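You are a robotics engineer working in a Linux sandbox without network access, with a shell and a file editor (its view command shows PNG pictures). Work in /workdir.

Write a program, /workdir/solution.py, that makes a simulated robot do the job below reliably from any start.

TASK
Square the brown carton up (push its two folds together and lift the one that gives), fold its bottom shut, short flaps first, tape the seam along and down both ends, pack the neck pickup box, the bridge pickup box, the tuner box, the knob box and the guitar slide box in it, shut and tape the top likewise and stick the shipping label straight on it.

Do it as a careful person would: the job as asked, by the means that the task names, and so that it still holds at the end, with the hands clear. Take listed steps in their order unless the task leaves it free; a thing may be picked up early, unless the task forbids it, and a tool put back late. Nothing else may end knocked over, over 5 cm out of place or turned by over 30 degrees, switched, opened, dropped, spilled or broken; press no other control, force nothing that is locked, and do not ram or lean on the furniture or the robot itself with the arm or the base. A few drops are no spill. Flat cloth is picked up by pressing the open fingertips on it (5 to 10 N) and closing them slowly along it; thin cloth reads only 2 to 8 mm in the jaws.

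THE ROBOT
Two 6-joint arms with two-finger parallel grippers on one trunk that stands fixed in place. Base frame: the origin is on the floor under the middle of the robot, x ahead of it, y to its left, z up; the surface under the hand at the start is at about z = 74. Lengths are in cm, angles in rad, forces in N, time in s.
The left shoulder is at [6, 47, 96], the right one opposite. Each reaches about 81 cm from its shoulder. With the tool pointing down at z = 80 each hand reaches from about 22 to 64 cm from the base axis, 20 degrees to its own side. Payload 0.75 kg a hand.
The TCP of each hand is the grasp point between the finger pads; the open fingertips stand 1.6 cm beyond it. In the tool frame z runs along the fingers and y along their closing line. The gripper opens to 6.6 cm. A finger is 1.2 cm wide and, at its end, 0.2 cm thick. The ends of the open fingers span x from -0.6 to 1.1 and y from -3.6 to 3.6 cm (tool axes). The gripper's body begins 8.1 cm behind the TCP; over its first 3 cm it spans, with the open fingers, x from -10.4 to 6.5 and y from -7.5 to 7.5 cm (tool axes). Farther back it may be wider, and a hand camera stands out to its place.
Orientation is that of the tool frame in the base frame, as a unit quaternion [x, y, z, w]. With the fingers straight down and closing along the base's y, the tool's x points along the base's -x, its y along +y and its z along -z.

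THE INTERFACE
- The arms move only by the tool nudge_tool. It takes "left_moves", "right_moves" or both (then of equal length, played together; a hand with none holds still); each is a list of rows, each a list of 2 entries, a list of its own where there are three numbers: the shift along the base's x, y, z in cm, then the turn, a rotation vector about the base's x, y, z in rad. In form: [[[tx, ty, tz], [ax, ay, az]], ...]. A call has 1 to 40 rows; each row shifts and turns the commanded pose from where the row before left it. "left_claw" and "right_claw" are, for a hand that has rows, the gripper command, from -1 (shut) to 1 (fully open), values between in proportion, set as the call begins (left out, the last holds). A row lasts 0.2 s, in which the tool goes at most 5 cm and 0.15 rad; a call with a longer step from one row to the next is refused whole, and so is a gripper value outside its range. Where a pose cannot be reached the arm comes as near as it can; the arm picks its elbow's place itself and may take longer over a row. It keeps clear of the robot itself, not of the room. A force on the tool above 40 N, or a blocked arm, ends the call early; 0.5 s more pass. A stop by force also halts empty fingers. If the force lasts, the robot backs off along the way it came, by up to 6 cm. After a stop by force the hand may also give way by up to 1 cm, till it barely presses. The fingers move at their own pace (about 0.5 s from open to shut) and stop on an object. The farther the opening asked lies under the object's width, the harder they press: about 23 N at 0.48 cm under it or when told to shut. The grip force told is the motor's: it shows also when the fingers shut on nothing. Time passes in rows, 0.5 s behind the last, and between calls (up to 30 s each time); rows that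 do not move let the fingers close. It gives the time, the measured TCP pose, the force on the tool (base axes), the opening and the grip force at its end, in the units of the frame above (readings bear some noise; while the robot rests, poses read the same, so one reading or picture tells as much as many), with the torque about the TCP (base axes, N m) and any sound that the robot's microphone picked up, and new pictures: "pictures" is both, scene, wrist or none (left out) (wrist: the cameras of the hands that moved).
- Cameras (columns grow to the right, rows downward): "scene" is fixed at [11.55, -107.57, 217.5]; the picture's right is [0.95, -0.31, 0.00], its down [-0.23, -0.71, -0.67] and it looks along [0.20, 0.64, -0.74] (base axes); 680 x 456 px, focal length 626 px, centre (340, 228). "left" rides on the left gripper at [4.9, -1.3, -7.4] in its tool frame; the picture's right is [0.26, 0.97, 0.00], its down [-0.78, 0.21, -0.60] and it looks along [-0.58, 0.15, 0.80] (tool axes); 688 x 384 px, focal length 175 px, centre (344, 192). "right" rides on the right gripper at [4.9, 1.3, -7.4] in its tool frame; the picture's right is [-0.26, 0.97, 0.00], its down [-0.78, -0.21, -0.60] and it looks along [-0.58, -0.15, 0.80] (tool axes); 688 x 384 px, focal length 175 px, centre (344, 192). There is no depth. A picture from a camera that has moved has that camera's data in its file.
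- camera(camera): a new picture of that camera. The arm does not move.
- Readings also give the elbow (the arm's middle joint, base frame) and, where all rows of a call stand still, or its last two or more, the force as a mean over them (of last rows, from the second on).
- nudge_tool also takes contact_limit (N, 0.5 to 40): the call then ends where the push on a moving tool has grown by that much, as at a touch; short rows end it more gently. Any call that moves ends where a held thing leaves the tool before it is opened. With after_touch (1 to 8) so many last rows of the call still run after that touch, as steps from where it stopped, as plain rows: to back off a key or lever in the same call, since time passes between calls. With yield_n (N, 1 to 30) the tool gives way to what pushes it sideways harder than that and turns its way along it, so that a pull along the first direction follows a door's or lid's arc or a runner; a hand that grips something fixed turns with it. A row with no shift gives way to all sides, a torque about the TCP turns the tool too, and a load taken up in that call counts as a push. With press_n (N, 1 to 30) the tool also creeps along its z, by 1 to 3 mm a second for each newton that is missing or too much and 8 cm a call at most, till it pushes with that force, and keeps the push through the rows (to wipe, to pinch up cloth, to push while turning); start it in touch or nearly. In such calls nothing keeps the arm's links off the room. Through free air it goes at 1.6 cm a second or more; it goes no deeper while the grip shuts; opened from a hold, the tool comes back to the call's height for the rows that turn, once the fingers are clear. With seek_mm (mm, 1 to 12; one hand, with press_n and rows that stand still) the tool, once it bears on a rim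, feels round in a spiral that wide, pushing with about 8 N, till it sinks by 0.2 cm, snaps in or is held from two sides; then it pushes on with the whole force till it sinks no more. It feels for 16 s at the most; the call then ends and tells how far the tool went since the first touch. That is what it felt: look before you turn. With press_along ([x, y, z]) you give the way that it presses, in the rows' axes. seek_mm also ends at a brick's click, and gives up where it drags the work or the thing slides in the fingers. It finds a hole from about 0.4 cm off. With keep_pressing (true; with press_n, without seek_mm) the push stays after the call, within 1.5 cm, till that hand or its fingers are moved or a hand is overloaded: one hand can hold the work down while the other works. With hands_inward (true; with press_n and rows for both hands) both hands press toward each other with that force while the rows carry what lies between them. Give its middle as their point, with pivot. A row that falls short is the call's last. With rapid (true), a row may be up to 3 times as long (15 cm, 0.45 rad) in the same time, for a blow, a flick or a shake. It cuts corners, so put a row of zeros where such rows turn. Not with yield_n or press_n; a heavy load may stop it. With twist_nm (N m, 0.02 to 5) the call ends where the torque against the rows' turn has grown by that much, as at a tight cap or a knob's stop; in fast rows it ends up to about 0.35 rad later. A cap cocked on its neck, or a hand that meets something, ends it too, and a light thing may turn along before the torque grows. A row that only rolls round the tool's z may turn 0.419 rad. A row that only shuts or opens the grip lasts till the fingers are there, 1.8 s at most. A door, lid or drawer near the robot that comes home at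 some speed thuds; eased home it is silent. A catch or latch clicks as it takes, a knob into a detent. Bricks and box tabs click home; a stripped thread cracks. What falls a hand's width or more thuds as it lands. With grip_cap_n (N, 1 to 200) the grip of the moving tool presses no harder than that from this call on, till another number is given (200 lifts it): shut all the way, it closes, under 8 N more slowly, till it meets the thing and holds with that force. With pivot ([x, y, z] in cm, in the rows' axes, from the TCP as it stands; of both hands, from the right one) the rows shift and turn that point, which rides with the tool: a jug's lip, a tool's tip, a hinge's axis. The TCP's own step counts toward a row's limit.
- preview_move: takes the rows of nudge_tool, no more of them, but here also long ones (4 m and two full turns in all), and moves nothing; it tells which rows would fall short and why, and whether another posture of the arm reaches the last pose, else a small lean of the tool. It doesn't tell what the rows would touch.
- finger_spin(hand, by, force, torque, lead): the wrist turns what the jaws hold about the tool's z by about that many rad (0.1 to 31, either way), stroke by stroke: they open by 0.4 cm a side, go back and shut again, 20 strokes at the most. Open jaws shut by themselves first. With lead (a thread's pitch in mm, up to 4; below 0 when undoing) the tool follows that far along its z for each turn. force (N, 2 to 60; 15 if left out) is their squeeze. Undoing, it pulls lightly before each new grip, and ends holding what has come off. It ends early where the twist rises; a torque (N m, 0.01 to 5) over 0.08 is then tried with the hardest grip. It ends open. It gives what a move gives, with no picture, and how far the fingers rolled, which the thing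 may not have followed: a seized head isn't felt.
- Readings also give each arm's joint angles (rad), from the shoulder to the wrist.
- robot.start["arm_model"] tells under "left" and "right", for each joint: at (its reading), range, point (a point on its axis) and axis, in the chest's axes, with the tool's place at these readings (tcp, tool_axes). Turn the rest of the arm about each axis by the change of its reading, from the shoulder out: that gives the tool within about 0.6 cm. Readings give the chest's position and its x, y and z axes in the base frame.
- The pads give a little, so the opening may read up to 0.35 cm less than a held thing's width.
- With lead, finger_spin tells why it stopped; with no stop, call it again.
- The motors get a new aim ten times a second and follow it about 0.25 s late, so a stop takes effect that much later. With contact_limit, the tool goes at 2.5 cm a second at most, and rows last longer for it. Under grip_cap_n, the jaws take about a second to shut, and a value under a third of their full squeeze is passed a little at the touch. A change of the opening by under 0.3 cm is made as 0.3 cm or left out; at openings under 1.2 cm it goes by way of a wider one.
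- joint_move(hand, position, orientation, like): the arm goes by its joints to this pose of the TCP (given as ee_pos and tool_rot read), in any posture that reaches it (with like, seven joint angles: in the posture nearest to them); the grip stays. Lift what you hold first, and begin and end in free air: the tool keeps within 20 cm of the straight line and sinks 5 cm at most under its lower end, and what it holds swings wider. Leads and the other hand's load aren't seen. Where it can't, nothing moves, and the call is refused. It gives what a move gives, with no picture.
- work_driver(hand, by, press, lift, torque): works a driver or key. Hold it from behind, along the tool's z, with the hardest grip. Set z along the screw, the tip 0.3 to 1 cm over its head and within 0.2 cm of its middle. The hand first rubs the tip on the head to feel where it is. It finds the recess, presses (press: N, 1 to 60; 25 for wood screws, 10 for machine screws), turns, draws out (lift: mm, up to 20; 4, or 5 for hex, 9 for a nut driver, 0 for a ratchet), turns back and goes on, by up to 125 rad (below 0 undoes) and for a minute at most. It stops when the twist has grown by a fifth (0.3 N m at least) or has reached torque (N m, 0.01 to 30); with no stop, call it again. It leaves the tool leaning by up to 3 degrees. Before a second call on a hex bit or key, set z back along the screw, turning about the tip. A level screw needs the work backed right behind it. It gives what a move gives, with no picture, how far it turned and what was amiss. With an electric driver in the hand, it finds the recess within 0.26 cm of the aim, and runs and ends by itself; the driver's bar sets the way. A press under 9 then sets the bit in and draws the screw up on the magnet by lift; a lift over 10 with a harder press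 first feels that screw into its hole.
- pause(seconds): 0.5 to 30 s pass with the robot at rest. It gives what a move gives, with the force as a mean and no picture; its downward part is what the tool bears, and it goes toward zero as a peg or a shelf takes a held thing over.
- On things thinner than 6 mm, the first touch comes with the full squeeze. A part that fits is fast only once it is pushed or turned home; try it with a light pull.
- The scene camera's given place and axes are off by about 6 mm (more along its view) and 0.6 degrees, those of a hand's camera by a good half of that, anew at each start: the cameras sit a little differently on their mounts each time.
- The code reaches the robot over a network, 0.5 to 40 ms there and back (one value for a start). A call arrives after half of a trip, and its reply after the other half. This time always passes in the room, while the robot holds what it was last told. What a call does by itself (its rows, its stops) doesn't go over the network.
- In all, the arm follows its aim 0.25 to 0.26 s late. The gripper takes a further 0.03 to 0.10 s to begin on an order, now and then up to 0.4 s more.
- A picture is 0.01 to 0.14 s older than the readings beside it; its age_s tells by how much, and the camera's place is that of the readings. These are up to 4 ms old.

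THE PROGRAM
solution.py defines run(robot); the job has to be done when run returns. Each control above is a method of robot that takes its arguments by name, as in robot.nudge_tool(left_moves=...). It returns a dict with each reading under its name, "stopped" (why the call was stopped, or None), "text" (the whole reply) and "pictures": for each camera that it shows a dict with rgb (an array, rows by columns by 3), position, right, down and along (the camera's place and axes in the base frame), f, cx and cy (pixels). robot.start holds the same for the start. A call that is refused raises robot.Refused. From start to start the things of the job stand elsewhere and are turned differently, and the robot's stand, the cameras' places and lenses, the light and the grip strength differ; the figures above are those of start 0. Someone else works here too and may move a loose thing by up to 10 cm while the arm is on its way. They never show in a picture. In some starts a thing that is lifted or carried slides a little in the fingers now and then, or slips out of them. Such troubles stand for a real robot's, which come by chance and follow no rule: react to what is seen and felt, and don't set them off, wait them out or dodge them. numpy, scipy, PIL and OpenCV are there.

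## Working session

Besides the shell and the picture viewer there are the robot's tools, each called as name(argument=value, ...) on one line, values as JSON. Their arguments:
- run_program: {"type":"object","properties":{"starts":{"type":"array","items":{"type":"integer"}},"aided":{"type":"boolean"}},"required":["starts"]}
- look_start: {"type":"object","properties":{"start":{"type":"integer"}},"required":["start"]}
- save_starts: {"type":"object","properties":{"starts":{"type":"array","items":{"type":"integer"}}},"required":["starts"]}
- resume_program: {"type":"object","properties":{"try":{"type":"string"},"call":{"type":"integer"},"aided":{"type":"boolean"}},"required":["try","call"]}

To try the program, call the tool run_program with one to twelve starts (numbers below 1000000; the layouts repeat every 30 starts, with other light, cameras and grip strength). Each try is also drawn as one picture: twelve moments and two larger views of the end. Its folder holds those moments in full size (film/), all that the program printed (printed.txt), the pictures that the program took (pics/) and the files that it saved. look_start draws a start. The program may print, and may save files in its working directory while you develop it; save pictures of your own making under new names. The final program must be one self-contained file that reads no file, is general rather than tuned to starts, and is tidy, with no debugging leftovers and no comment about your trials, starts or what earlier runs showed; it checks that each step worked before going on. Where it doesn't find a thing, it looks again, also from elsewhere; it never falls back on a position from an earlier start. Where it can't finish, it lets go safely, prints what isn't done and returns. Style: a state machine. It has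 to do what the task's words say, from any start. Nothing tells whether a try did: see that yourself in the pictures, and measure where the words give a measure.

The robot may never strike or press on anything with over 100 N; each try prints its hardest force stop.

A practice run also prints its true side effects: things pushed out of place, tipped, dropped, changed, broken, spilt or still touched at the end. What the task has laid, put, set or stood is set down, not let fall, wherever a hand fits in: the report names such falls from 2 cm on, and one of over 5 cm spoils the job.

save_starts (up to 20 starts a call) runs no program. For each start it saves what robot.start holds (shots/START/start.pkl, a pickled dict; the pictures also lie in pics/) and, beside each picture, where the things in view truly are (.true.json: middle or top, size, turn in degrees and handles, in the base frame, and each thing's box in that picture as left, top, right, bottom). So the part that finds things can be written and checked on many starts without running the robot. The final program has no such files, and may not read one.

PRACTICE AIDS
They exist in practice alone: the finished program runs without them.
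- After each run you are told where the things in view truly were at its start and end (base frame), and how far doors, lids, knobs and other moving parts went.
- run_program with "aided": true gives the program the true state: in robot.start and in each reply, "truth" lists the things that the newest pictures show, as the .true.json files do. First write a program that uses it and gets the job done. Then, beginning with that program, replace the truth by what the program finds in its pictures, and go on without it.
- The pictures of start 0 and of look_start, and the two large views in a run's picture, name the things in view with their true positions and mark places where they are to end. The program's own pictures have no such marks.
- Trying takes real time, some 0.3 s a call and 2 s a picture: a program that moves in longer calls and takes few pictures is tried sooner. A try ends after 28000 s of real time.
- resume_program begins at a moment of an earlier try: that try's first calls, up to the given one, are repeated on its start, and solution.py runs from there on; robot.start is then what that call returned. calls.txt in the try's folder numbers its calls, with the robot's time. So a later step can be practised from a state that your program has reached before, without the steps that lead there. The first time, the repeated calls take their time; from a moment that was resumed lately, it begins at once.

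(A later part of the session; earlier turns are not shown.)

run_program(starts=[3,6,8,12,15,16,21,29], aided=true)

```text
start 3: the program ran to its end; ended at 63 s after 59 calls; force stops 0; side effects: none; picture: runs/106_start3/film.png
truly, at the start (base frame, cm): brown carton middle [43.2, 10.2, 74.2], turned -77.0 degrees; neck pickup box middle [36.5, 30.8, 75.8], turned 98.0 degrees; brown carton inside top [38.8, 9.2, 82.3], turned -77.0 degrees; bridge pickup box middle [51.2, 33.0, 75.8], turned -96.0 degrees; tuner box middle [40.3, 42.0, 75.7], turned 13.0 degrees; knob box middle [44.1, 52.0, 75.3], turned 49.0 degrees; guitar slide box middle [44.0, -39.5, 75.5], turned 65.0 degrees; shipping label middle [61.5, 40.8, 81.5], turned -79.0 degrees; brown carton back bottom flap middle [37.9, -7.4, 75.1], turned to 0.0 degrees (shut 90.0, open 0.0); brown carton front bottom flap middle [34.3, 8.1, 74.2], turned to 0.0 degrees (shut 90.0, open 0.0); brown carton left bottom flap middle [34.0, 11.2, 74.8], turned to 0.0 degrees (shut 90.0, open 0.0); brown carton back wall middle [46.8, -5.4, 75.1], turned to 178.0 degrees (shut 90.0, open 0.0); brown carton left wall middle [42.5, 13.1, 74.8], turned to 2.0 degrees (shut 90.0, open 0.0); brown carton left top flap middle [51.0, 15.1, 74.8], turned to 0.0 degrees (shut 90.0, open 0.0); brown carton back top flap middle [55.7, -3.4, 75.1], turned to 0.0 degrees (shut 90.0, open 0.0); brown carton front top flap middle [52.1, 12.2, 74.2], turned to 0.0 degrees (shut 90.0, open 0.0)
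truly, at the end (base frame, cm): neck pickup box middle [36.5, 30.8, 75.8], turned 98.0 degrees; brown carton inside top [44.5, 3.3, 82.3], turned -88.0 degrees; bridge pickup box middle [51.2, 33.0, 75.8], turned -96.0 degrees; tuner box middle [40.3, 42.0, 75.7], turned 13.0 degrees; knob box middle [44.1, 52.0, 75.3], turned 49.0 degrees; guitar slide box middle [44.0, -39.5, 75.5], turned 65.0 degrees; shipping label middle [61.5, 40.8, 81.5], turned -79.0 degrees; brown carton front bottom flap middle [39.9, 3.1, 74.2], turned to 0.0 degrees (shut 90.0, open 0.0); brown carton left bottom flap middle [40.1, 6.1, 74.8], turned to 0.4 degrees (shut 90.0, open 0.0); brown carton back wall middle [49.6, -12.5, 75.1], turned to 178.0 degrees (shut 90.0, open 0.0); brown carton back bottom flap middle [40.5, -12.9, 75.1], turned to 0.0 degrees (shut 90.0, open 0.0); brown carton back top flap middle [58.7, -12.2, 75.1], turned to 0.0 degrees (shut 90.0, open 0.0); brown carton left wall middle [48.9, 6.5, 74.8], turned to 2.0 degrees (shut 90.0, open 0.0); brown carton left top flap middle [57.6, 6.8, 74.8], turned to 0.0 degrees (shut 90.0, open 0.0); red tape gun middle [52.1, -63.4, 76.9], turned -49.0 degrees; carton leaflet middle [76.4, 10.9, 87.3], turned -89.0 degrees
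truly, parts that move: brown carton back bottom flap turns from 90 (shut) to 0 (open) degrees: 0 at the start, 0 to 0 on the way, 0 at the end; brown carton front bottom flap turns from 90 (shut) to 0 (open) degrees: 0 at the start, 0 to 0.1 on the way, 0 at the end; brown carton left bottom flap turns from 90 (shut) to 0 (open) degrees: 0 at the start, 0 to 0.4 on the way, 0.4 at the end; brown carton back wall turns from 90 (shut) to 0 (open) degrees: 178 at the start, 178 to 178 on the way, 178 at the end; brown carton left wall turns from 90 (shut) to 0 (open) degrees: 2 at the start, 2 to 2 on the way, 2 at the end; brown carton left top flap turns from 90 (shut) to 0 (open) degrees: 0 at the start, 0 to 0 on the way, 0 at the end; brown carton back top flap turns from 90 (shut) to 0 (open) degrees: 0 at the start, 0 to 0 on the way, 0 at the end; brown carton front top flap turns from 90 (shut) to 0 (open) degrees: 0 at the start, 0 to 0.1 on the way, 0.1 at the end

start 6: the program ran to its end; ended at 129 s after 112 calls; force stops 0; side effects: none; picture: runs/106_start6/film.png
truly, at the start (base frame, cm): neck pickup box middle [37.1, 64.0, 75.8], turned -155.0 degrees; bridge pickup box middle [42.1, 54.1, 75.8], turned -170.0 degrees; tuner box middle [29.5, 49.9, 75.7], turned 92.0 degrees; knob box middle [47.5, 62.1, 75.3], turned 158.0 degrees; guitar slide box middle [41.9, -28.6, 75.5], turned 86.0 degrees; shipping label middle [54.3, 48.0, 81.5], turned -90.0 degrees; brown carton back bottom flap middle [36.0, 13.8, 75.1], turned to 0.0 degrees (shut 90.0, open 0.0); brown carton back wall middle [44.5, 10.7, 75.1], turned to 178.0 degrees (shut 90.0, open 0.0); brown carton left bottom flap middle [42.8, 31.6, 74.8],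 turned to 0.0 degrees (shut 90.0, open 0.0); label feeder middle [56.9, 48.0, 77.7], turned -90.0 degrees; brown carton front bottom flap middle [41.4, 28.9, 74.2], turned to 0.0 degrees (shut 90.0, open 0.0); brown carton back top flap middle [53.1, 7.6, 75.1], turned to 0.0 degrees (shut 90.0, open 0.0); brown carton left wall middle [51.0, 28.6, 74.8], turned to 2.0 degrees (shut 90.0, open 0.0); red tape gun middle [46.2, -14.3, 76.9], turned 5.0 degrees; brown carton left top flap middle [59.2, 25.6, 74.8], turned to 0.0 degrees (shut 90.0, open 0.0); brown carton front top flap middle [58.6, 22.6, 74.2], turned to 0.0 degrees (shut 90.0, open 0.0)
truly, at the end (base frame, cm): neck pickup box middle [37.1, 64.0, 75.8], turned -155.0 degrees; brown carton inside top [45.9, 3.1, 82.3], turned -92.0 degrees; bridge pickup box middle [42.1, 54.1, 75.8], turned -170.0 degrees; tuner box middle [29.5, 49.9, 75.7], turned 92.0 degrees; knob box middle [47.5, 62.1, 75.3], turned 158.0 degrees; guitar slide box middle [42.1, -38.9, 75.5], turned 14.0 degrees; shipping label middle [54.3, 48.0, 81.5], turned -90.0 degrees; brown carton front bottom flap middle [41.3, 3.3, 74.2], turned to 0.1 degrees (shut 90.0, open 0.0); brown carton left bottom flap middle [41.8, 6.3, 74.8], turned to 0.0 degrees (shut 90.0, open 0.0); brown carton back wall middle [49.7, -13.1, 75.1], turned to 178.0 degrees (shut 90.0, open 0.0); brown carton back bottom flap middle [40.6, -12.7, 75.1], turned to 0.0 degrees (shut 90.0, open 0.0); brown carton back top flap middle [58.9, -13.5, 75.1], turned to 0.0 degrees (shut 90.0, open 0.0); brown carton left wall middle [50.5, 5.9, 74.8], turned to 2.0 degrees (shut 90.0, open 0.0); brown carton front top flap middle [59.5, 2.5, 74.2], turned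 to 0.1 degrees (shut 90.0, open 0.0); brown carton left top flap middle [59.2, 5.5, 74.8], turned to 0.0 degrees (shut 90.0, open 0.0); red tape gun middle [52.0, -63.4, 76.9], turned -50.0 degrees
truly, parts that move: brown carton back bottom flap turns from 90 (shut) to 0 (open) degrees: 0 at the start, 0 to 0 on the way, 0 at the end; brown carton back wall turns from 90 (shut) to 0 (open) degrees: 178 at the start, 178 to 178 on the way, 178 at the end; brown carton left bottom flap turns from 90 (shut) to 0 (open) degrees: 0 at the start, 0 to 0 on the way, 0 at the end; brown carton front bottom flap turns from 90 (shut) to 0 (open) degrees: 0 at the start, 0 to 0.1 on the way, 0.1 at the end; brown carton back top flap turns from 90 (shut) to 0 (open) degrees: 0 at the start, 0 to 0 on the way, 0 at the end; brown carton left wall turns from 90 (shut) to 0 (open) degrees: 2 at the start, 2 to 2 on the way, 2 at the end; brown carton left top flap turns from 90 (shut) to 0 (open) degrees: 0 at the start, 0 to 0 on the way, 0 at the end; brown carton front top flap turns from 90 (shut) to 0 (open) degrees: 0 at the start, 0 to 0.1 on the way, 0.1 at the end

start 8: the program ran to its end; ended at 74 s after 67 calls; force stops 0; side effects: ship carton left bottom is still touched; picture: runs/106_start8/film.png
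truly, at the start (base frame, cm): brown carton middle [33.1, 14.1, 74.2], turned -93.0 degrees; neck pickup box middle [30.2, 41.0, 75.8], turned -123.0 degrees; brown carton inside top [28.6, 14.3, 82.3], turned -93.0 degrees; bridge pickup box middle [41.4, 40.6, 75.8], turned -59.0 degrees; tuner box middle [31.4, 54.5, 75.7], turned 59.0 degrees; knob box middle [42.5, 60.3, 75.3], turned 175.0 degrees; guitar slide box middle [43.1, -33.6, 75.5], turned -19.0 degrees; shipping label middle [51.9, 43.7, 81.5], turned -75.0 degrees; brown carton back wall middle [32.2, -1.9, 75.1], turned to 178.0 degrees (shut 90.0, open 0.0); brown carton back bottom flap middle [23.1, -1.4, 75.1], turned to 0.0 degrees (shut 90.0, open 0.0); brown carton back top flap middle [41.3, -2.4, 75.1], turned to 0.0 degrees (shut 90.0, open 0.0); brown carton front bottom flap middle [23.9, 14.5, 74.2], turned to 0.0 degrees (shut 90.0, open 0.0); brown carton left wall middle [33.2, 17.1, 74.8], turned to 2.0 degrees (shut 90.0, open 0.0); brown carton left bottom flap middle [24.5, 17.5, 74.8], turned to 0.0 degrees (shut 90.0, open 0.0); brown carton front top flap middle [42.2, 13.6, 74.2], turned to 0.0 degrees (shut 90.0, open 0.0); brown carton left top flap middle [42.0, 16.6, 74.8], turned to 0.0 degrees (shut 90.0, open 0.0)
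truly, at the end (base frame, cm): neck pickup box middle [30.2, 41.0, 75.8], turned -123.0 degrees; brown carton inside top [46.2, 3.5, 82.3], turned -91.0 degrees; bridge pickup box middle [41.4, 40.6, 75.8], turned -59.0 degrees; knob box middle [42.5, 60.3, 75.3], turned 175.0 degrees; guitar slide box middle [43.1, -33.6, 75.5], turned -19.0 degrees; shipping label middle [51.9, 43.7, 81.5], turned -75.0 degrees; brown carton front bottom flap middle [41.5, 3.6, 74.2], turned to 0.0 degrees (shut 90.0, open 0.0); brown carton left bottom flap middle [42.0, 6.6, 74.8], turned to -0.1 degrees (shut 90.0, open 0.0); brown carton back bottom flap middle [41.2, -12.4, 75.1], turned to 0.0 degrees (shut 90.0, open 0.0); brown carton back wall middle [50.4, -12.6, 75.1], turned to 178.0 degrees (shut 90.0, open 0.0); brown carton left wall middle [50.7, 6.4, 74.8], turned to 2.0 degrees (shut 90.0, open 0.0); brown carton back top flap middle [59.5, -12.8, 75.1], turned to 0.0 degrees (shut 90.0, open 0.0); brown carton front top flap middle [59.8, 3.2, 74.2], turned to 0.1 degrees (shut 90.0, open 0.0); brown carton left top flap middle [59.4, 6.2, 74.8], turned to 0.0 degrees (shut 90.0, open 0.0); carton leaflet middle [74.3, 21.5, 87.3], turned -91.0 degrees
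truly, parts that move: brown carton back wall turns from 90 (shut) to 0 (open) degrees: 178 at the start, 178 to 178 on the way, 178 at the end; brown carton back bottom flap turns from 90 (shut) to 0 (open) degrees: 0 at the start, 0 to 0 on the way, 0 at the end; brown carton back top flap turns from 90 (shut) to 0 (open) degrees: 0 at the start, 0 to 0 on the way, 0 at the end; brown carton front bottom flap turns from 90 (shut) to 0 (open) degrees: 0 at the start, 0 to 0 on the way, 0 at the end; brown carton left wall turns from 90 (shut) to 0 (open) degrees: 2 at the start, 2 to 2 on the way, 2 at the end; brown carton left bottom flap turns from 90 (shut) to 0 (open) degrees: 0 at the start, -0.1 to 0.4 on the way, -0.1 at the end; brown carton front top flap turns from 90 (shut) to 0 (open) degrees: 0 at the start, 0 to 0.1 on the way, 0.1 at the end; brown carton left top flap turns from 90 (shut) to 0 (open) degrees: 0 at the start, 0 to 0 on the way, 0 at the end

start 12: the program ran to its end; ended at 126 s after 122 calls; force stops 0; side effects: ship carton right is still touched; picture: runs/106_start12/film.png
truly, at the start (base frame, cm): neck pickup box middle [37.3, 36.0, 75.8], turned 102.0 degrees; brown carton inside top [48.0, 19.0, 82.3], turned -100.0 degrees; bridge pickup box middle [48.6, 43.7, 75.8], turned -38.0 degrees; tuner box middle [47.7, 57.3, 75.7], turned 120.0 degrees; knob box middle [58.5, 57.6, 75.3], turned 130.0 degrees; guitar slide box middle [57.4, -33.6, 75.5], turned -144.0 degrees; shipping label middle [63.1, 42.3, 81.5], turned -94.0 degrees; brown carton back bottom flap middle [40.7, 4.0, 75.1], turned to 0.0 degrees (shut 90.0, open 0.0); brown carton right bottom flap middle [40.6, 1.0, 74.5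], turned to -0.0 degrees (shut 90.0, open 0.0); brown carton back wall middle [49.7, 2.5, 75.1], turned to 178.0 degrees (shut 90.0, open 0.0); brown carton right wall middle [49.2, -0.5, 74.5], turned to 2.0 degrees (shut 90.0, open 0.0); brown carton front bottom flap middle [43.4, 19.8, 74.2], turned to 0.0 degrees (shut 90.0, open 0.0); brown carton left bottom flap middle [44.3, 22.7, 74.8], turned to 0.0 degrees (shut 90.0, open 0.0); red tape gun middle [48.1, -16.8, 76.9], turned 1.0 degrees; brown carton left wall middle [52.9, 21.2, 74.8], turned to 2.0 degrees (shut 90.0, open 0.0); brown carton back top flap middle [58.7, 0.9, 75.1], turned to 0.0 degrees (shut 90.0, open 0.0)
truly, at the end (base frame, cm): brown carton middle [52.6, 9.6, 76.0], turned -101.0 degrees; neck pickup box middle [37.3, 36.0, 75.8], turned 102.0 degrees; brown carton inside top [48.4, 11.7, 84.0], turned -101.0 degrees; bridge pickup box middle [48.6, 43.7, 75.8], turned -38.0 degrees; tuner box middle [47.7, 57.3, 75.7], turned 120.0 degrees; knob box middle [58.5, 57.6, 75.3], turned 130.0 degrees; guitar slide box middle [57.9, -37.0, 75.5], turned 179.0 degrees; shipping label middle [63.1, 42.3, 81.5], turned -94.0 degrees; brown carton right wall middle [49.2, -8.4, 80.9], turned to 13.0 degrees (shut 90.0, open 0.0); brown carton front bottom flap middle [43.6, 11.3, 76.0], turned to -0.0 degrees (shut 90.0, open 0.0); brown carton back wall middle [49.9, -4.9, 82.5], turned to 167.0 degrees (shut 90.0, open 0.0); brown carton right bottom flap middle [40.7, -6.8, 80.9], turned to -0.0 degrees (shut 90.0, open 0.0); brown carton back bottom flap middle [40.9, -3.2, 82.5], turned to 0.0 degrees (shut 90.0, open 0.0); brown carton left bottom flap middle [44.6, 14.7, 77.6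], turned to 0.4 degrees (shut 90.0, open 0.0); brown carton right top flap middle [57.8, -10.0, 80.9], turned to -0.0 degrees (shut 90.0, open 0.0); brown carton back top flap middle [58.9, -6.5, 82.5], turned to 0.0 degrees (shut 90.0, open 0.0)
truly, parts that move: brown carton back bottom flap turns from 90 (shut) to 0 (open) degrees: 0 at the start, 0 to 0 on the way, 0 at the end; brown carton right bottom flap turns from 90 (shut) to 0 (open) degrees: -0 at the start, -0 to -0 on the way, -0 at the end; brown carton back wall turns from 90 (shut) to 0 (open) degrees: 178 at the start, 167 to 178 on the way, 167 at the end; brown carton right wall turns from 90 (shut) to 0 (open) degrees: 2 at the start, 2 to 13 on the way, 13 at the end; brown carton front bottom flap turns from 90 (shut) to 0 (open) degrees: 0 at the start, -0.1 to 0 on the way, -0 at the end; brown carton left bottom flap turns from 90 (shut) to 0 (open) degrees: 0 at the start, 0 to 0.4 on the way, 0.4 at the end; brown carton left wall turns from 90 (shut) to 0 (open) degrees: 2 at the start, 2 to 13 on the way, 13 at the end; brown carton back top flap turns from 90 (shut) to 0 (open) degrees: 0 at the start, 0 to 0 on the way, 0 at the end

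start 15: the program ran to its end; ended at 649 s after 514 calls; force stops 0; side effects: none; picture: runs/106_start15/film.png
truly, at the start (base frame, cm): brown carton middle [43.2, 8.9, 74.2], turned -78.0 degrees; neck pickup box middle [34.9, 30.2, 75.8], turned -80.0 degrees; brown carton inside top [38.9, 8.0, 82.3], turned -78.0 degrees; bridge pickup box middle [45.3, 34.0, 75.8], turned -90.0 degrees; tuner box middle [53.3, 53.9, 75.7], turned 165.0 degrees; knob box middle [47.7, 44.8, 75.3], turned -101.0 degrees; guitar slide box middle [57.9, -41.3, 75.5], turned 153.0 degrees; shipping label middle [61.2, 36.5, 81.5], turned -70.0 degrees; brown carton back bottom flap middle [37.6, -8.6, 75.1], turned to 0.0 degrees (shut 90.0, open 0.0); brown carton front bottom flap middle [34.3, 7.0, 74.2], turned to 0.0 degrees (shut 90.0, open 0.0); brown carton left bottom flap middle [34.1, 10.0, 74.8], turned to 0.0 degrees (shut 90.0, open 0.0); brown carton back wall middle [46.5, -6.8, 75.1], turned to 178.0 degrees (shut 90.0, open 0.0); brown carton left wall middle [42.6, 11.8, 74.8], turned to 2.0 degrees (shut 90.0, open 0.0); brown carton back top flap middle [55.4, -4.9, 75.1], turned to 0.0 degrees (shut 90.0, open 0.0); brown carton front top flap middle [52.2, 10.8, 74.2], turned to 0.0 degrees (shut 90.0, open 0.0); brown carton left top flap middle [51.2, 13.6, 74.8], turned to 0.0 degrees (shut 90.0, open 0.0)
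truly, at the end (base frame, cm): brown carton middle [44.9, -0.3, 79.2], turned -99.0 degrees; neck pickup box middle [36.9, -7.6, 76.5], turned -7.0 degrees; knob box middle [38.8, 3.8, 79.4], turned 174.0 degrees; guitar slide box middle [37.4, -1.2, 79.7], turned 175.0 degrees; shipping label middle [61.2, 36.5, 81.5], turned -70.0 degrees; brown carton left top flap middle [38.0, 7.7, 84.0], turned to 88.7 degrees (shut 90.0, open 0.0); brown carton left wall middle [38.5, 11.7, 79.2], turned to 87.7 degrees (shut 90.0, open 0.0); brown carton back top flap middle [31.5, 1.2, 87.1], turned to 45.9 degrees (shut 90.0, open 0.0); brown carton front top flap middle [41.9, 0.2, 87.0], turned to 47.6 degrees (shut 90.0, open 0.0); brown carton back wall middle [28.6, 1.7, 79.2], turned to 92.3 degrees (shut 90.0, open 0.0); brown carton right wall middle [34.9, -10.3, 79.2], turned to 87.7 degrees (shut 90.0, open 0.0); brown carton right top flap middle [35.5, -6.3, 84.0], turned to 88.7 degrees (shut 90.0, open 0.0); brown carton front bottom flap middle [40.9, 0.3, 74.2], turned to 90.0 degrees (shut 90.0, open 0.0); label feeder middle [63.6, 37.4, 77.7], turned -70.0 degrees; red tape gun middle [52.3, -64.1, 76.9], turned -48.0 degrees
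truly, parts that move: brown carton back bottom flap turns from 90 (shut) to 0 (open) degrees: 0 at the start, 0 to 90.3 on the way, 90 at the end; brown carton front bottom flap turns from 90 (shut) to 0 (open) degrees: 0 at the start, -0.1 to 90.3 on the way, 90 at the end; brown carton left bottom flap turns from 90 (shut) to 0 (open) degrees: 0 at the start, -25.7 to 118.3 on the way, 89.7 at the end; brown carton back wall turns from 90 (shut) to 0 (open) degrees: 178 at the start, 45 to 178 on the way, 92.3 at the end; brown carton left wall turns from 90 (shut) to 0 (open) degrees: 2 at the start, 2 to 93.1 on the way, 87.7 at the end; brown carton back top flap turns from 90 (shut) to 0 (open) degrees: 0 at the start, -95.4 to 90.3 on the way, 45.9 at the end; brown carton front top flap turns from 90 (shut) to 0 (open) degrees: 0 at the start, -103.8 to 90.3 on the way, 47.6 at the end; brown carton left top flap turns from 90 (shut) to 0 (open) degrees: 0 at the start, -76.1 to 112.3 on the way, 88.7 at the end
solution.py:483: UserWarning: Optimal rotation is not uniquely or poorly defined for the given sets of vectors.
  R=Rotation.align_vectors(np.vstack([B-B.mean(0),bb*8]),np.vstack([A-A.mean(0),a*8]))[0].as_matrix()

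start 16: the program ran to its end; ended at 91 s after 84 calls; force stops 1, the hardest at 40 N; side effects: none; picture: runs/106_start16/film.png
truly, at the start (base frame, cm): brown carton middle [38.3, 13.3, 74.2], turned -68.0 degrees; neck pickup box middle [47.1, 32.4, 75.8], turned -16.0 degrees; brown carton inside top [34.2, 11.6, 82.3], turned -68.0 degrees; bridge pickup box middle [64.8, 9.1, 75.8], turned -76.0 degrees; tuner box middle [36.2, 52.9, 75.7], turned 89.0 degrees; knob box middle [63.1, 32.9, 75.3], turned -141.0 degrees; guitar slide box middle [51.8, -40.8, 75.5], turned 28.0 degrees; shipping label middle [48.8, 47.1, 81.5], turned -105.0 degrees; brown carton back bottom flap middle [35.8, -5.0, 75.1], turned to 0.0 degrees (shut 90.0, open 0.0); brown carton front bottom flap middle [29.9, 9.9, 74.2], turned to 0.0 degrees (shut 90.0, open 0.0); brown carton left bottom flap middle [29.1, 12.8, 74.8], turned to 0.0 degrees (shut 90.0, open 0.0); brown carton right bottom flap middle [37.3, -7.6, 74.5], turned to -0.0 degrees (shut 90.0, open 0.0); brown carton back wall middle [44.3, -1.6, 75.1], turned to 178.0 degrees (shut 90.0, open 0.0); brown carton left wall middle [37.2, 16.1, 74.8], turned to 2.0 degrees (shut 90.0, open 0.0); brown carton right wall middle [45.4, -4.4, 74.5], turned to 2.0 degrees (shut 90.0, open 0.0); brown carton back top flap middle [52.8, 1.8, 75.1], turned to 0.0 degrees (shut 90.0, open 0.0)
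truly, at the end (base frame, cm): neck pickup box middle [47.1, 32.4, 75.8], turned -16.0 degrees; brown carton inside top [46.2, 2.2, 82.3], turned -90.0 degrees; bridge pickup box middle [37.1, 37.6, 75.8], turned -21.0 degrees; tuner box middle [36.2, 52.9, 75.7], turned 89.0 degrees; knob box middle [63.1, 32.9, 75.3], turned -141.0 degrees; guitar slide box middle [51.8, -40.8, 75.5], turned 28.0 degrees; shipping label middle [48.8, 47.1, 81.5], turned -105.0 degrees; brown carton front bottom flap middle [41.6, 2.2, 74.2], turned to -0.0 degrees (shut 90.0, open 0.0); brown carton left bottom flap middle [42.0, 5.2, 74.8], turned to 0.4 degrees (shut 90.0, open 0.0); brown carton back wall middle [50.7, -13.8, 75.1], turned to 178.0 degrees (shut 90.0, open 0.0); brown carton right bottom flap middle [41.9, -16.8, 74.5], turned to -0.0 degrees (shut 90.0, open 0.0); brown carton back bottom flap middle [41.5, -13.8, 75.1], turned to 0.0 degrees (shut 90.0, open 0.0); brown carton back top flap middle [59.8, -13.8, 75.1], turned to 0.0 degrees (shut 90.0, open 0.0); brown carton left wall middle [50.7, 5.2, 74.8], turned to 2.0 degrees (shut 90.0, open 0.0); brown carton left top flap middle [59.4, 5.2, 74.8], turned to 0.0 degrees (shut 90.0, open 0.0); red tape gun middle [52.1, -63.4, 76.9], turned -49.0 degrees
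truly, parts that move: brown carton back bottom flap turns from 90 (shut) to 0 (open) degrees: 0 at the start, 0 to 0 on the way, 0 at the end; brown carton front bottom flap turns from 90 (shut) to 0 (open) degrees: 0 at the start, 0 to 0.1 on the way, -0 at the end; brown carton left bottom flap turns from 90 (shut) to 0 (open) degrees: 0 at the start, 0 to 0.4 on the way, 0.4 at the end; brown carton right bottom flap turns from 90 (shut) to 0 (open) degrees: -0 at the start, -0 to -0 on the way, -0 at the end; brown carton back wall turns from 90 (shut) to 0 (open) degrees: 178 at the start, 178 to 178 on the way, 178 at the end; brown carton left wall turns from 90 (shut) to 0 (open) degrees: 2 at the start, 2 to 2 on the way, 2 at the end; brown carton right wall turns from 90 (shut) to 0 (open) degrees: 2 at the start, 2 to 2 on the way, 2 at the end; brown carton back top flap turns from 90 (shut) to 0 (open) degrees: 0 at the start, 0 to 0 on the way, 0 at the end

start 21: the program ran to its end; ended at 677 s after 538 calls; force stops 0; side effects: none; picture: runs/106_start21/film.png
truly, at the start (base frame, cm): brown carton middle [46.8, 13.4, 74.2], turned -77.0 degrees; neck pickup box middle [35.9, 32.4, 75.8], turned 46.0 degrees; brown carton inside top [42.5, 12.4, 82.3], turned -77.0 degrees; bridge pickup box middle [48.8, 32.2, 75.8], turned 4.0 degrees; tuner box middle [37.7, 47.4, 75.7], turned 53.0 degrees; knob box middle [59.7, 52.2, 75.3], turned -66.0 degrees; guitar slide box middle [60.7, -40.1, 75.5], turned 145.0 degrees; shipping label middle [60.8, 36.9, 81.5], turned -104.0 degrees; brown carton back bottom flap middle [41.5, -4.2, 75.1], turned to 0.0 degrees (shut 90.0, open 0.0); brown carton front bottom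 flap middle [37.9, 11.3, 74.2], turned to 0.0 degrees (shut 90.0, open 0.0); brown carton back wall middle [50.4, -2.2, 75.1], turned to 178.0 degrees (shut 90.0, open 0.0); brown carton left bottom flap middle [37.7, 14.4, 74.8], turned to 0.0 degrees (shut 90.0, open 0.0); brown carton left wall middle [46.2, 16.3, 74.8], turned to 2.0 degrees (shut 90.0, open 0.0); brown carton back top flap middle [59.3, -0.1, 75.1], turned to 0.0 degrees (shut 90.0, open 0.0); red tape gun middle [49.0, -24.4, 76.9], turned 7.0 degrees; brown carton front top flap middle [55.7, 15.4, 74.2], turned to 0.0 degrees (shut 90.0, open 0.0)
truly, at the end (base frame, cm): brown carton middle [47.9, 1.4, 79.2], turned -98.0 degrees; tuner box middle [41.2, 6.4, 76.4], turned -8.0 degrees; knob box middle [41.4, 6.2, 79.4], turned -10.0 degrees; guitar slide box middle [40.1, 1.6, 79.6], turned 172.0 degrees; shipping label middle [60.8, 36.9, 81.5], turned -104.0 degrees; brown carton left top flap middle [40.7, 9.5, 84.1], turned to 87.4 degrees (shut 90.0, open 0.0); brown carton left wall middle [41.2, 13.5, 79.2], turned to 89.5 degrees (shut 90.0, open 0.0); brown carton front top flap middle [44.9, 1.8, 87.0], turned to 49.1 degrees (shut 90.0, open 0.0); brown carton back top flap middle [34.6, 3.0, 87.1], turned to 46.3 degrees (shut 90.0, open 0.0); brown carton left bottom flap middle [40.7, 9.5, 74.5], turned to 89.7 degrees (shut 90.0, open 0.0); brown carton back wall middle [31.7, 3.4, 79.2], turned to 90.5 degrees (shut 90.0, open 0.0); brown carton right wall middle [38.3, -8.7, 79.2], turned to 89.5 degrees (shut 90.0, open 0.0); brown carton right top flap middle [38.8, -4.7, 84.1], turned to 87.2 degrees (shut 90.0, open 0.0); label feeder middle [63.4, 36.3, 77.7],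 turned -104.0 degrees; carton leaflet middle [77.0, -2.3, 87.3], turned -92.0 degrees
truly, parts that move: brown carton back bottom flap turns from 90 (shut) to 0 (open) degrees: 0 at the start, -10.9 to 90.3 on the way, 90 at the end; brown carton front bottom flap turns from 90 (shut) to 0 (open) degrees: 0 at the start, -9.8 to 90.3 on the way, 90 at the end; brown carton back wall turns from 90 (shut) to 0 (open) degrees: 178 at the start, 45 to 178 on the way, 90.5 at the end; brown carton left bottom flap turns from 90 (shut) to 0 (open) degrees: 0 at the start, -22.3 to 96.8 on the way, 89.7 at the end; brown carton left wall turns from 90 (shut) to 0 (open) degrees: 2 at the start, 2 to 91.2 on the way, 89.5 at the end; brown carton back top flap turns from 90 (shut) to 0 (open) degrees: 0 at the start, -90.7 to 90.3 on the way, 46.3 at the end; brown carton front top flap turns from 90 (shut) to 0 (open) degrees: 0 at the start, -96.5 to 90.3 on the way, 49.1 at the end; brown carton left top flap turns from 90 (shut) to 0 (open) degrees: 0 at the start, -74.7 to 106.9 on the way, 87.4 at the end
solution.py:483: UserWarning: Optimal rotation is not uniquely or poorly defined for the given sets of vectors.
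  R=Rotation.align_vectors(np.vstack([B-B.mean(0),bb*8]),np.vstack([A-A.mean(0),a*8]))[0].as_matrix()

start 29: the program ran to its end; ended at 147 s after 123 calls; force stops 0; side effects: ship carton left is still touched; picture: runs/106_start29/film.png
truly, at the start (base frame, cm): neck pickup box middle [36.8, 34.0, 75.8], turned -90.0 degrees; brown carton inside top [44.3, 14.0, 82.3], turned -90.0 degrees; bridge pickup box middle [67.3, 27.5, 75.8], turned 180.0 degrees; tuner box middle [38.9, 50.2, 75.7], turned -179.0 degrees; knob box middle [51.9, 53.0, 75.3], turned -15.0 degrees; guitar slide box middle [53.2, -39.3, 75.5], turned -28.0 degrees; shipping label middle [59.3, 38.0, 81.5], turned -90.0 degrees; brown carton back bottom flap middle [39.7, -2.0, 75.1], turned to 0.0 degrees (shut 90.0, open 0.0); brown carton right bottom flap middle [40.1, -5.0, 74.5], turned to -0.0 degrees (shut 90.0, open 0.0); brown carton front bottom flap middle [39.7, 14.0, 74.2], turned to 0.0 degrees (shut 90.0, open 0.0); brown carton left bottom flap middle [40.1, 17.0, 74.8], turned to 0.0 degrees (shut 90.0, open 0.0); brown carton back wall middle [48.8, -2.0, 75.1], turned to 178.0 degrees (shut 90.0, open 0.0); brown carton right wall middle [48.8, -5.0, 74.5], turned to 2.0 degrees (shut 90.0, open 0.0); brown carton left wall middle [48.8, 17.0, 74.8], turned to 2.0 degrees (shut 90.0, open 0.0); brown carton back top flap middle [57.9, -2.0, 75.1], turned to 0.0 degrees (shut 90.0, open 0.0); brown carton front top flap middle [57.9, 14.0, 74.2], turned to 0.0 degrees (shut 90.0, open 0.0)
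truly, at the end (base frame, cm): brown carton middle [32.7, -3.5, 87.1], turned -26.0 degrees; neck pickup box middle [36.8, 34.0, 75.8], turned -90.0 degrees; bridge pickup box middle [67.3, 27.5, 75.8], turned 180.0 degrees; tuner box middle [38.9, 50.2, 75.7], turned -179.0 degrees; guitar slide box middle [53.2, -39.3, 75.5], turned -28.0 degrees; brown carton left bottom flap middle [30.1, 4.6, 95.9], turned to 0.9 degrees (shut 90.0, open 0.0); brown carton left wall middle [30.1, 4.6, 87.1], turned to 48.1 degrees (shut 90.0, open 0.0); brown carton back bottom flap middle [47.8, 3.4, 96.3], turned to -6.1 degrees (shut 90.0, open 0.0); brown carton back wall middle [47.6, 3.0, 87.1], turned to 131.9 degrees (shut 90.0, open 0.0); brown carton right bottom flap middle [50.0, -5.0, 95.9], turned to 2.2 degrees (shut 90.0, open 0.0); brown carton front bottom flap middle [32.6, -3.6, 96.3], turned to -1.0 degrees (shut 90.0, open 0.0); brown carton left top flap middle [30.1, 4.7, 78.4], turned to -1.1 degrees (shut 90.0, open 0.0); brown carton back top flap middle [47.6, 3.1, 78.0], turned to -1.6 degrees (shut 90.0, open 0.0); brown carton right wall middle [50.1, -5.2, 87.1], turned to 48.1 degrees (shut 90.0, open 0.0); brown carton front top flap middle [32.7, -3.4, 78.0], turned to 2.3 degrees (shut 90.0, open 0.0); brown carton right top flap middle [50.1, -5.2, 78.4], turned to -0.0 degrees (shut 90.0, open 0.0)
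truly, parts that move: brown carton back bottom flap turns from 90 (shut) to 0 (open) degrees: 0 at the start, -6.1 to 0 on the way, -6.1 at the end; brown carton right bottom flap turns from 90 (shut) to 0 (open) degrees: -0 at the start, -31.3 to 2.3 on the way, 2.2 at the end; brown carton front bottom flap turns from 90 (shut) to 0 (open) degrees: 0 at the start, -1.2 to 0 on the way, -1 at the end; brown carton left bottom flap turns from 90 (shut) to 0 (open) degrees: 0 at the start, -20.1 to 1.5 on the way, 0.9 at the end; brown carton back wall turns from 90 (shut) to 0 (open) degrees: 178 at the start, 45 to 178 on the way, 131.9 at the end; brown carton right wall turns from 90 (shut) to 0 (open) degrees: 2 at the start, 2 to 135 on the way, 48.1 at the end; brown carton left wall turns from 90 (shut) to 0 (open) degrees: 2 at the start, 2 to 90.4 on the way, 48.1 at the end; brown carton back top flap turns from 90 (shut) to 0 (open) degrees: 0 at the start, -1.6 to 0 on the way, -1.6 at the end
```

```bash
cd /workdir; ls; ls src; wc -l src/*.py; cat l.sh; cat b.sh; ls runs | tail -20
```

```text
__pycache__
b.sh
c.py
cat2.py
geo.py
kin.py
l.sh
last.sh
log.txt
mk.sh
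mock.py
mont.py
pics
pk.py
q.py
runs
shots
solution.py
src
start0
tab.py
top.py
util.py
core.py
dev.py
e1.py
e10.py
e11.py
e12.py
e13.py
e14.py
e15.py
e16.py
e2.py
e3.py
e4.py
e5.py
e6.py
e7.py
e8.py
e9.py
gunx.py
label.py
pack.py
pack_old.py
r1.py
r2.py
r3.py
r4.py
roll.py
roll_old.py
roll_station.py
shut.py
shut_mirror.py
shut_old.py
square.py
t1.py
t2.py
t3.py
tape.py
truth.py
tx.py
whole.py
xbase.py
xkin.py
   331 src/core.py
    49 src/dev.py
    26 src/e1.py
    23 src/e10.py
    10 src/e11.py
    36 src/e12.py
    32 src/e13.py
    36 src/e14.py
    21 src/e15.py
    19 src/e16.py
    22 src/e2.py
    19 src/e3.py
    14 src/e4.py
    21 src/e5.py
    15 src/e6.py
    24 src/e7.py
    12 src/e8.py
    10 src/e9.py
     6 src/gunx.py
    41 src/label.py
   167 src/pack.py
   123 src/pack_old.py
     7 src/r1.py
     6 src/r2.py
     9 src/r3.py
     8 src/r4.py
    44 src/roll.py
    55 src/roll_old.py
    55 src/roll_station.py
   115 src/shut.py
    51 src/shut_mirror.py
    43 src/shut_old.py
    78 src/square.py
     5 src/t1.py
    24 src/t2.py
    12 src/t3.py
    73 src/tape.py
    83 src/truth.py
    15 src/tx.py
    33 src/whole.py
   100 src/xbase.py
    35 src/xkin.py
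  1908 total
#!/bin/bash
/workdir/last.sh 230 | sed 's/ bbf=9.//; s/ bw=9.//; s/ fbf=9.//; s/ lbf=9.//; s/ lw=[89].//; s/ rbf=9.//; s/ rw=[89].//; s/ v \[[-0. ]*1\. *\]//; s/  */ /g; s/\[ /[/g'
#!/bin/bash
cd /workdir; ./mk.sh src/square.py src/truth.py src/roll.py src/shut.py src/tape.py src/pack.py src/label.py "$@"
097_start7
098_start7
099_start7
100_start7
101_start7
102_start12
102_start15
102_start16
102_start3
103_start12
104_start12
105_start12
106_start12
106_start15
106_start16
106_start21
106_start29
106_start3
106_start6
106_start8
```

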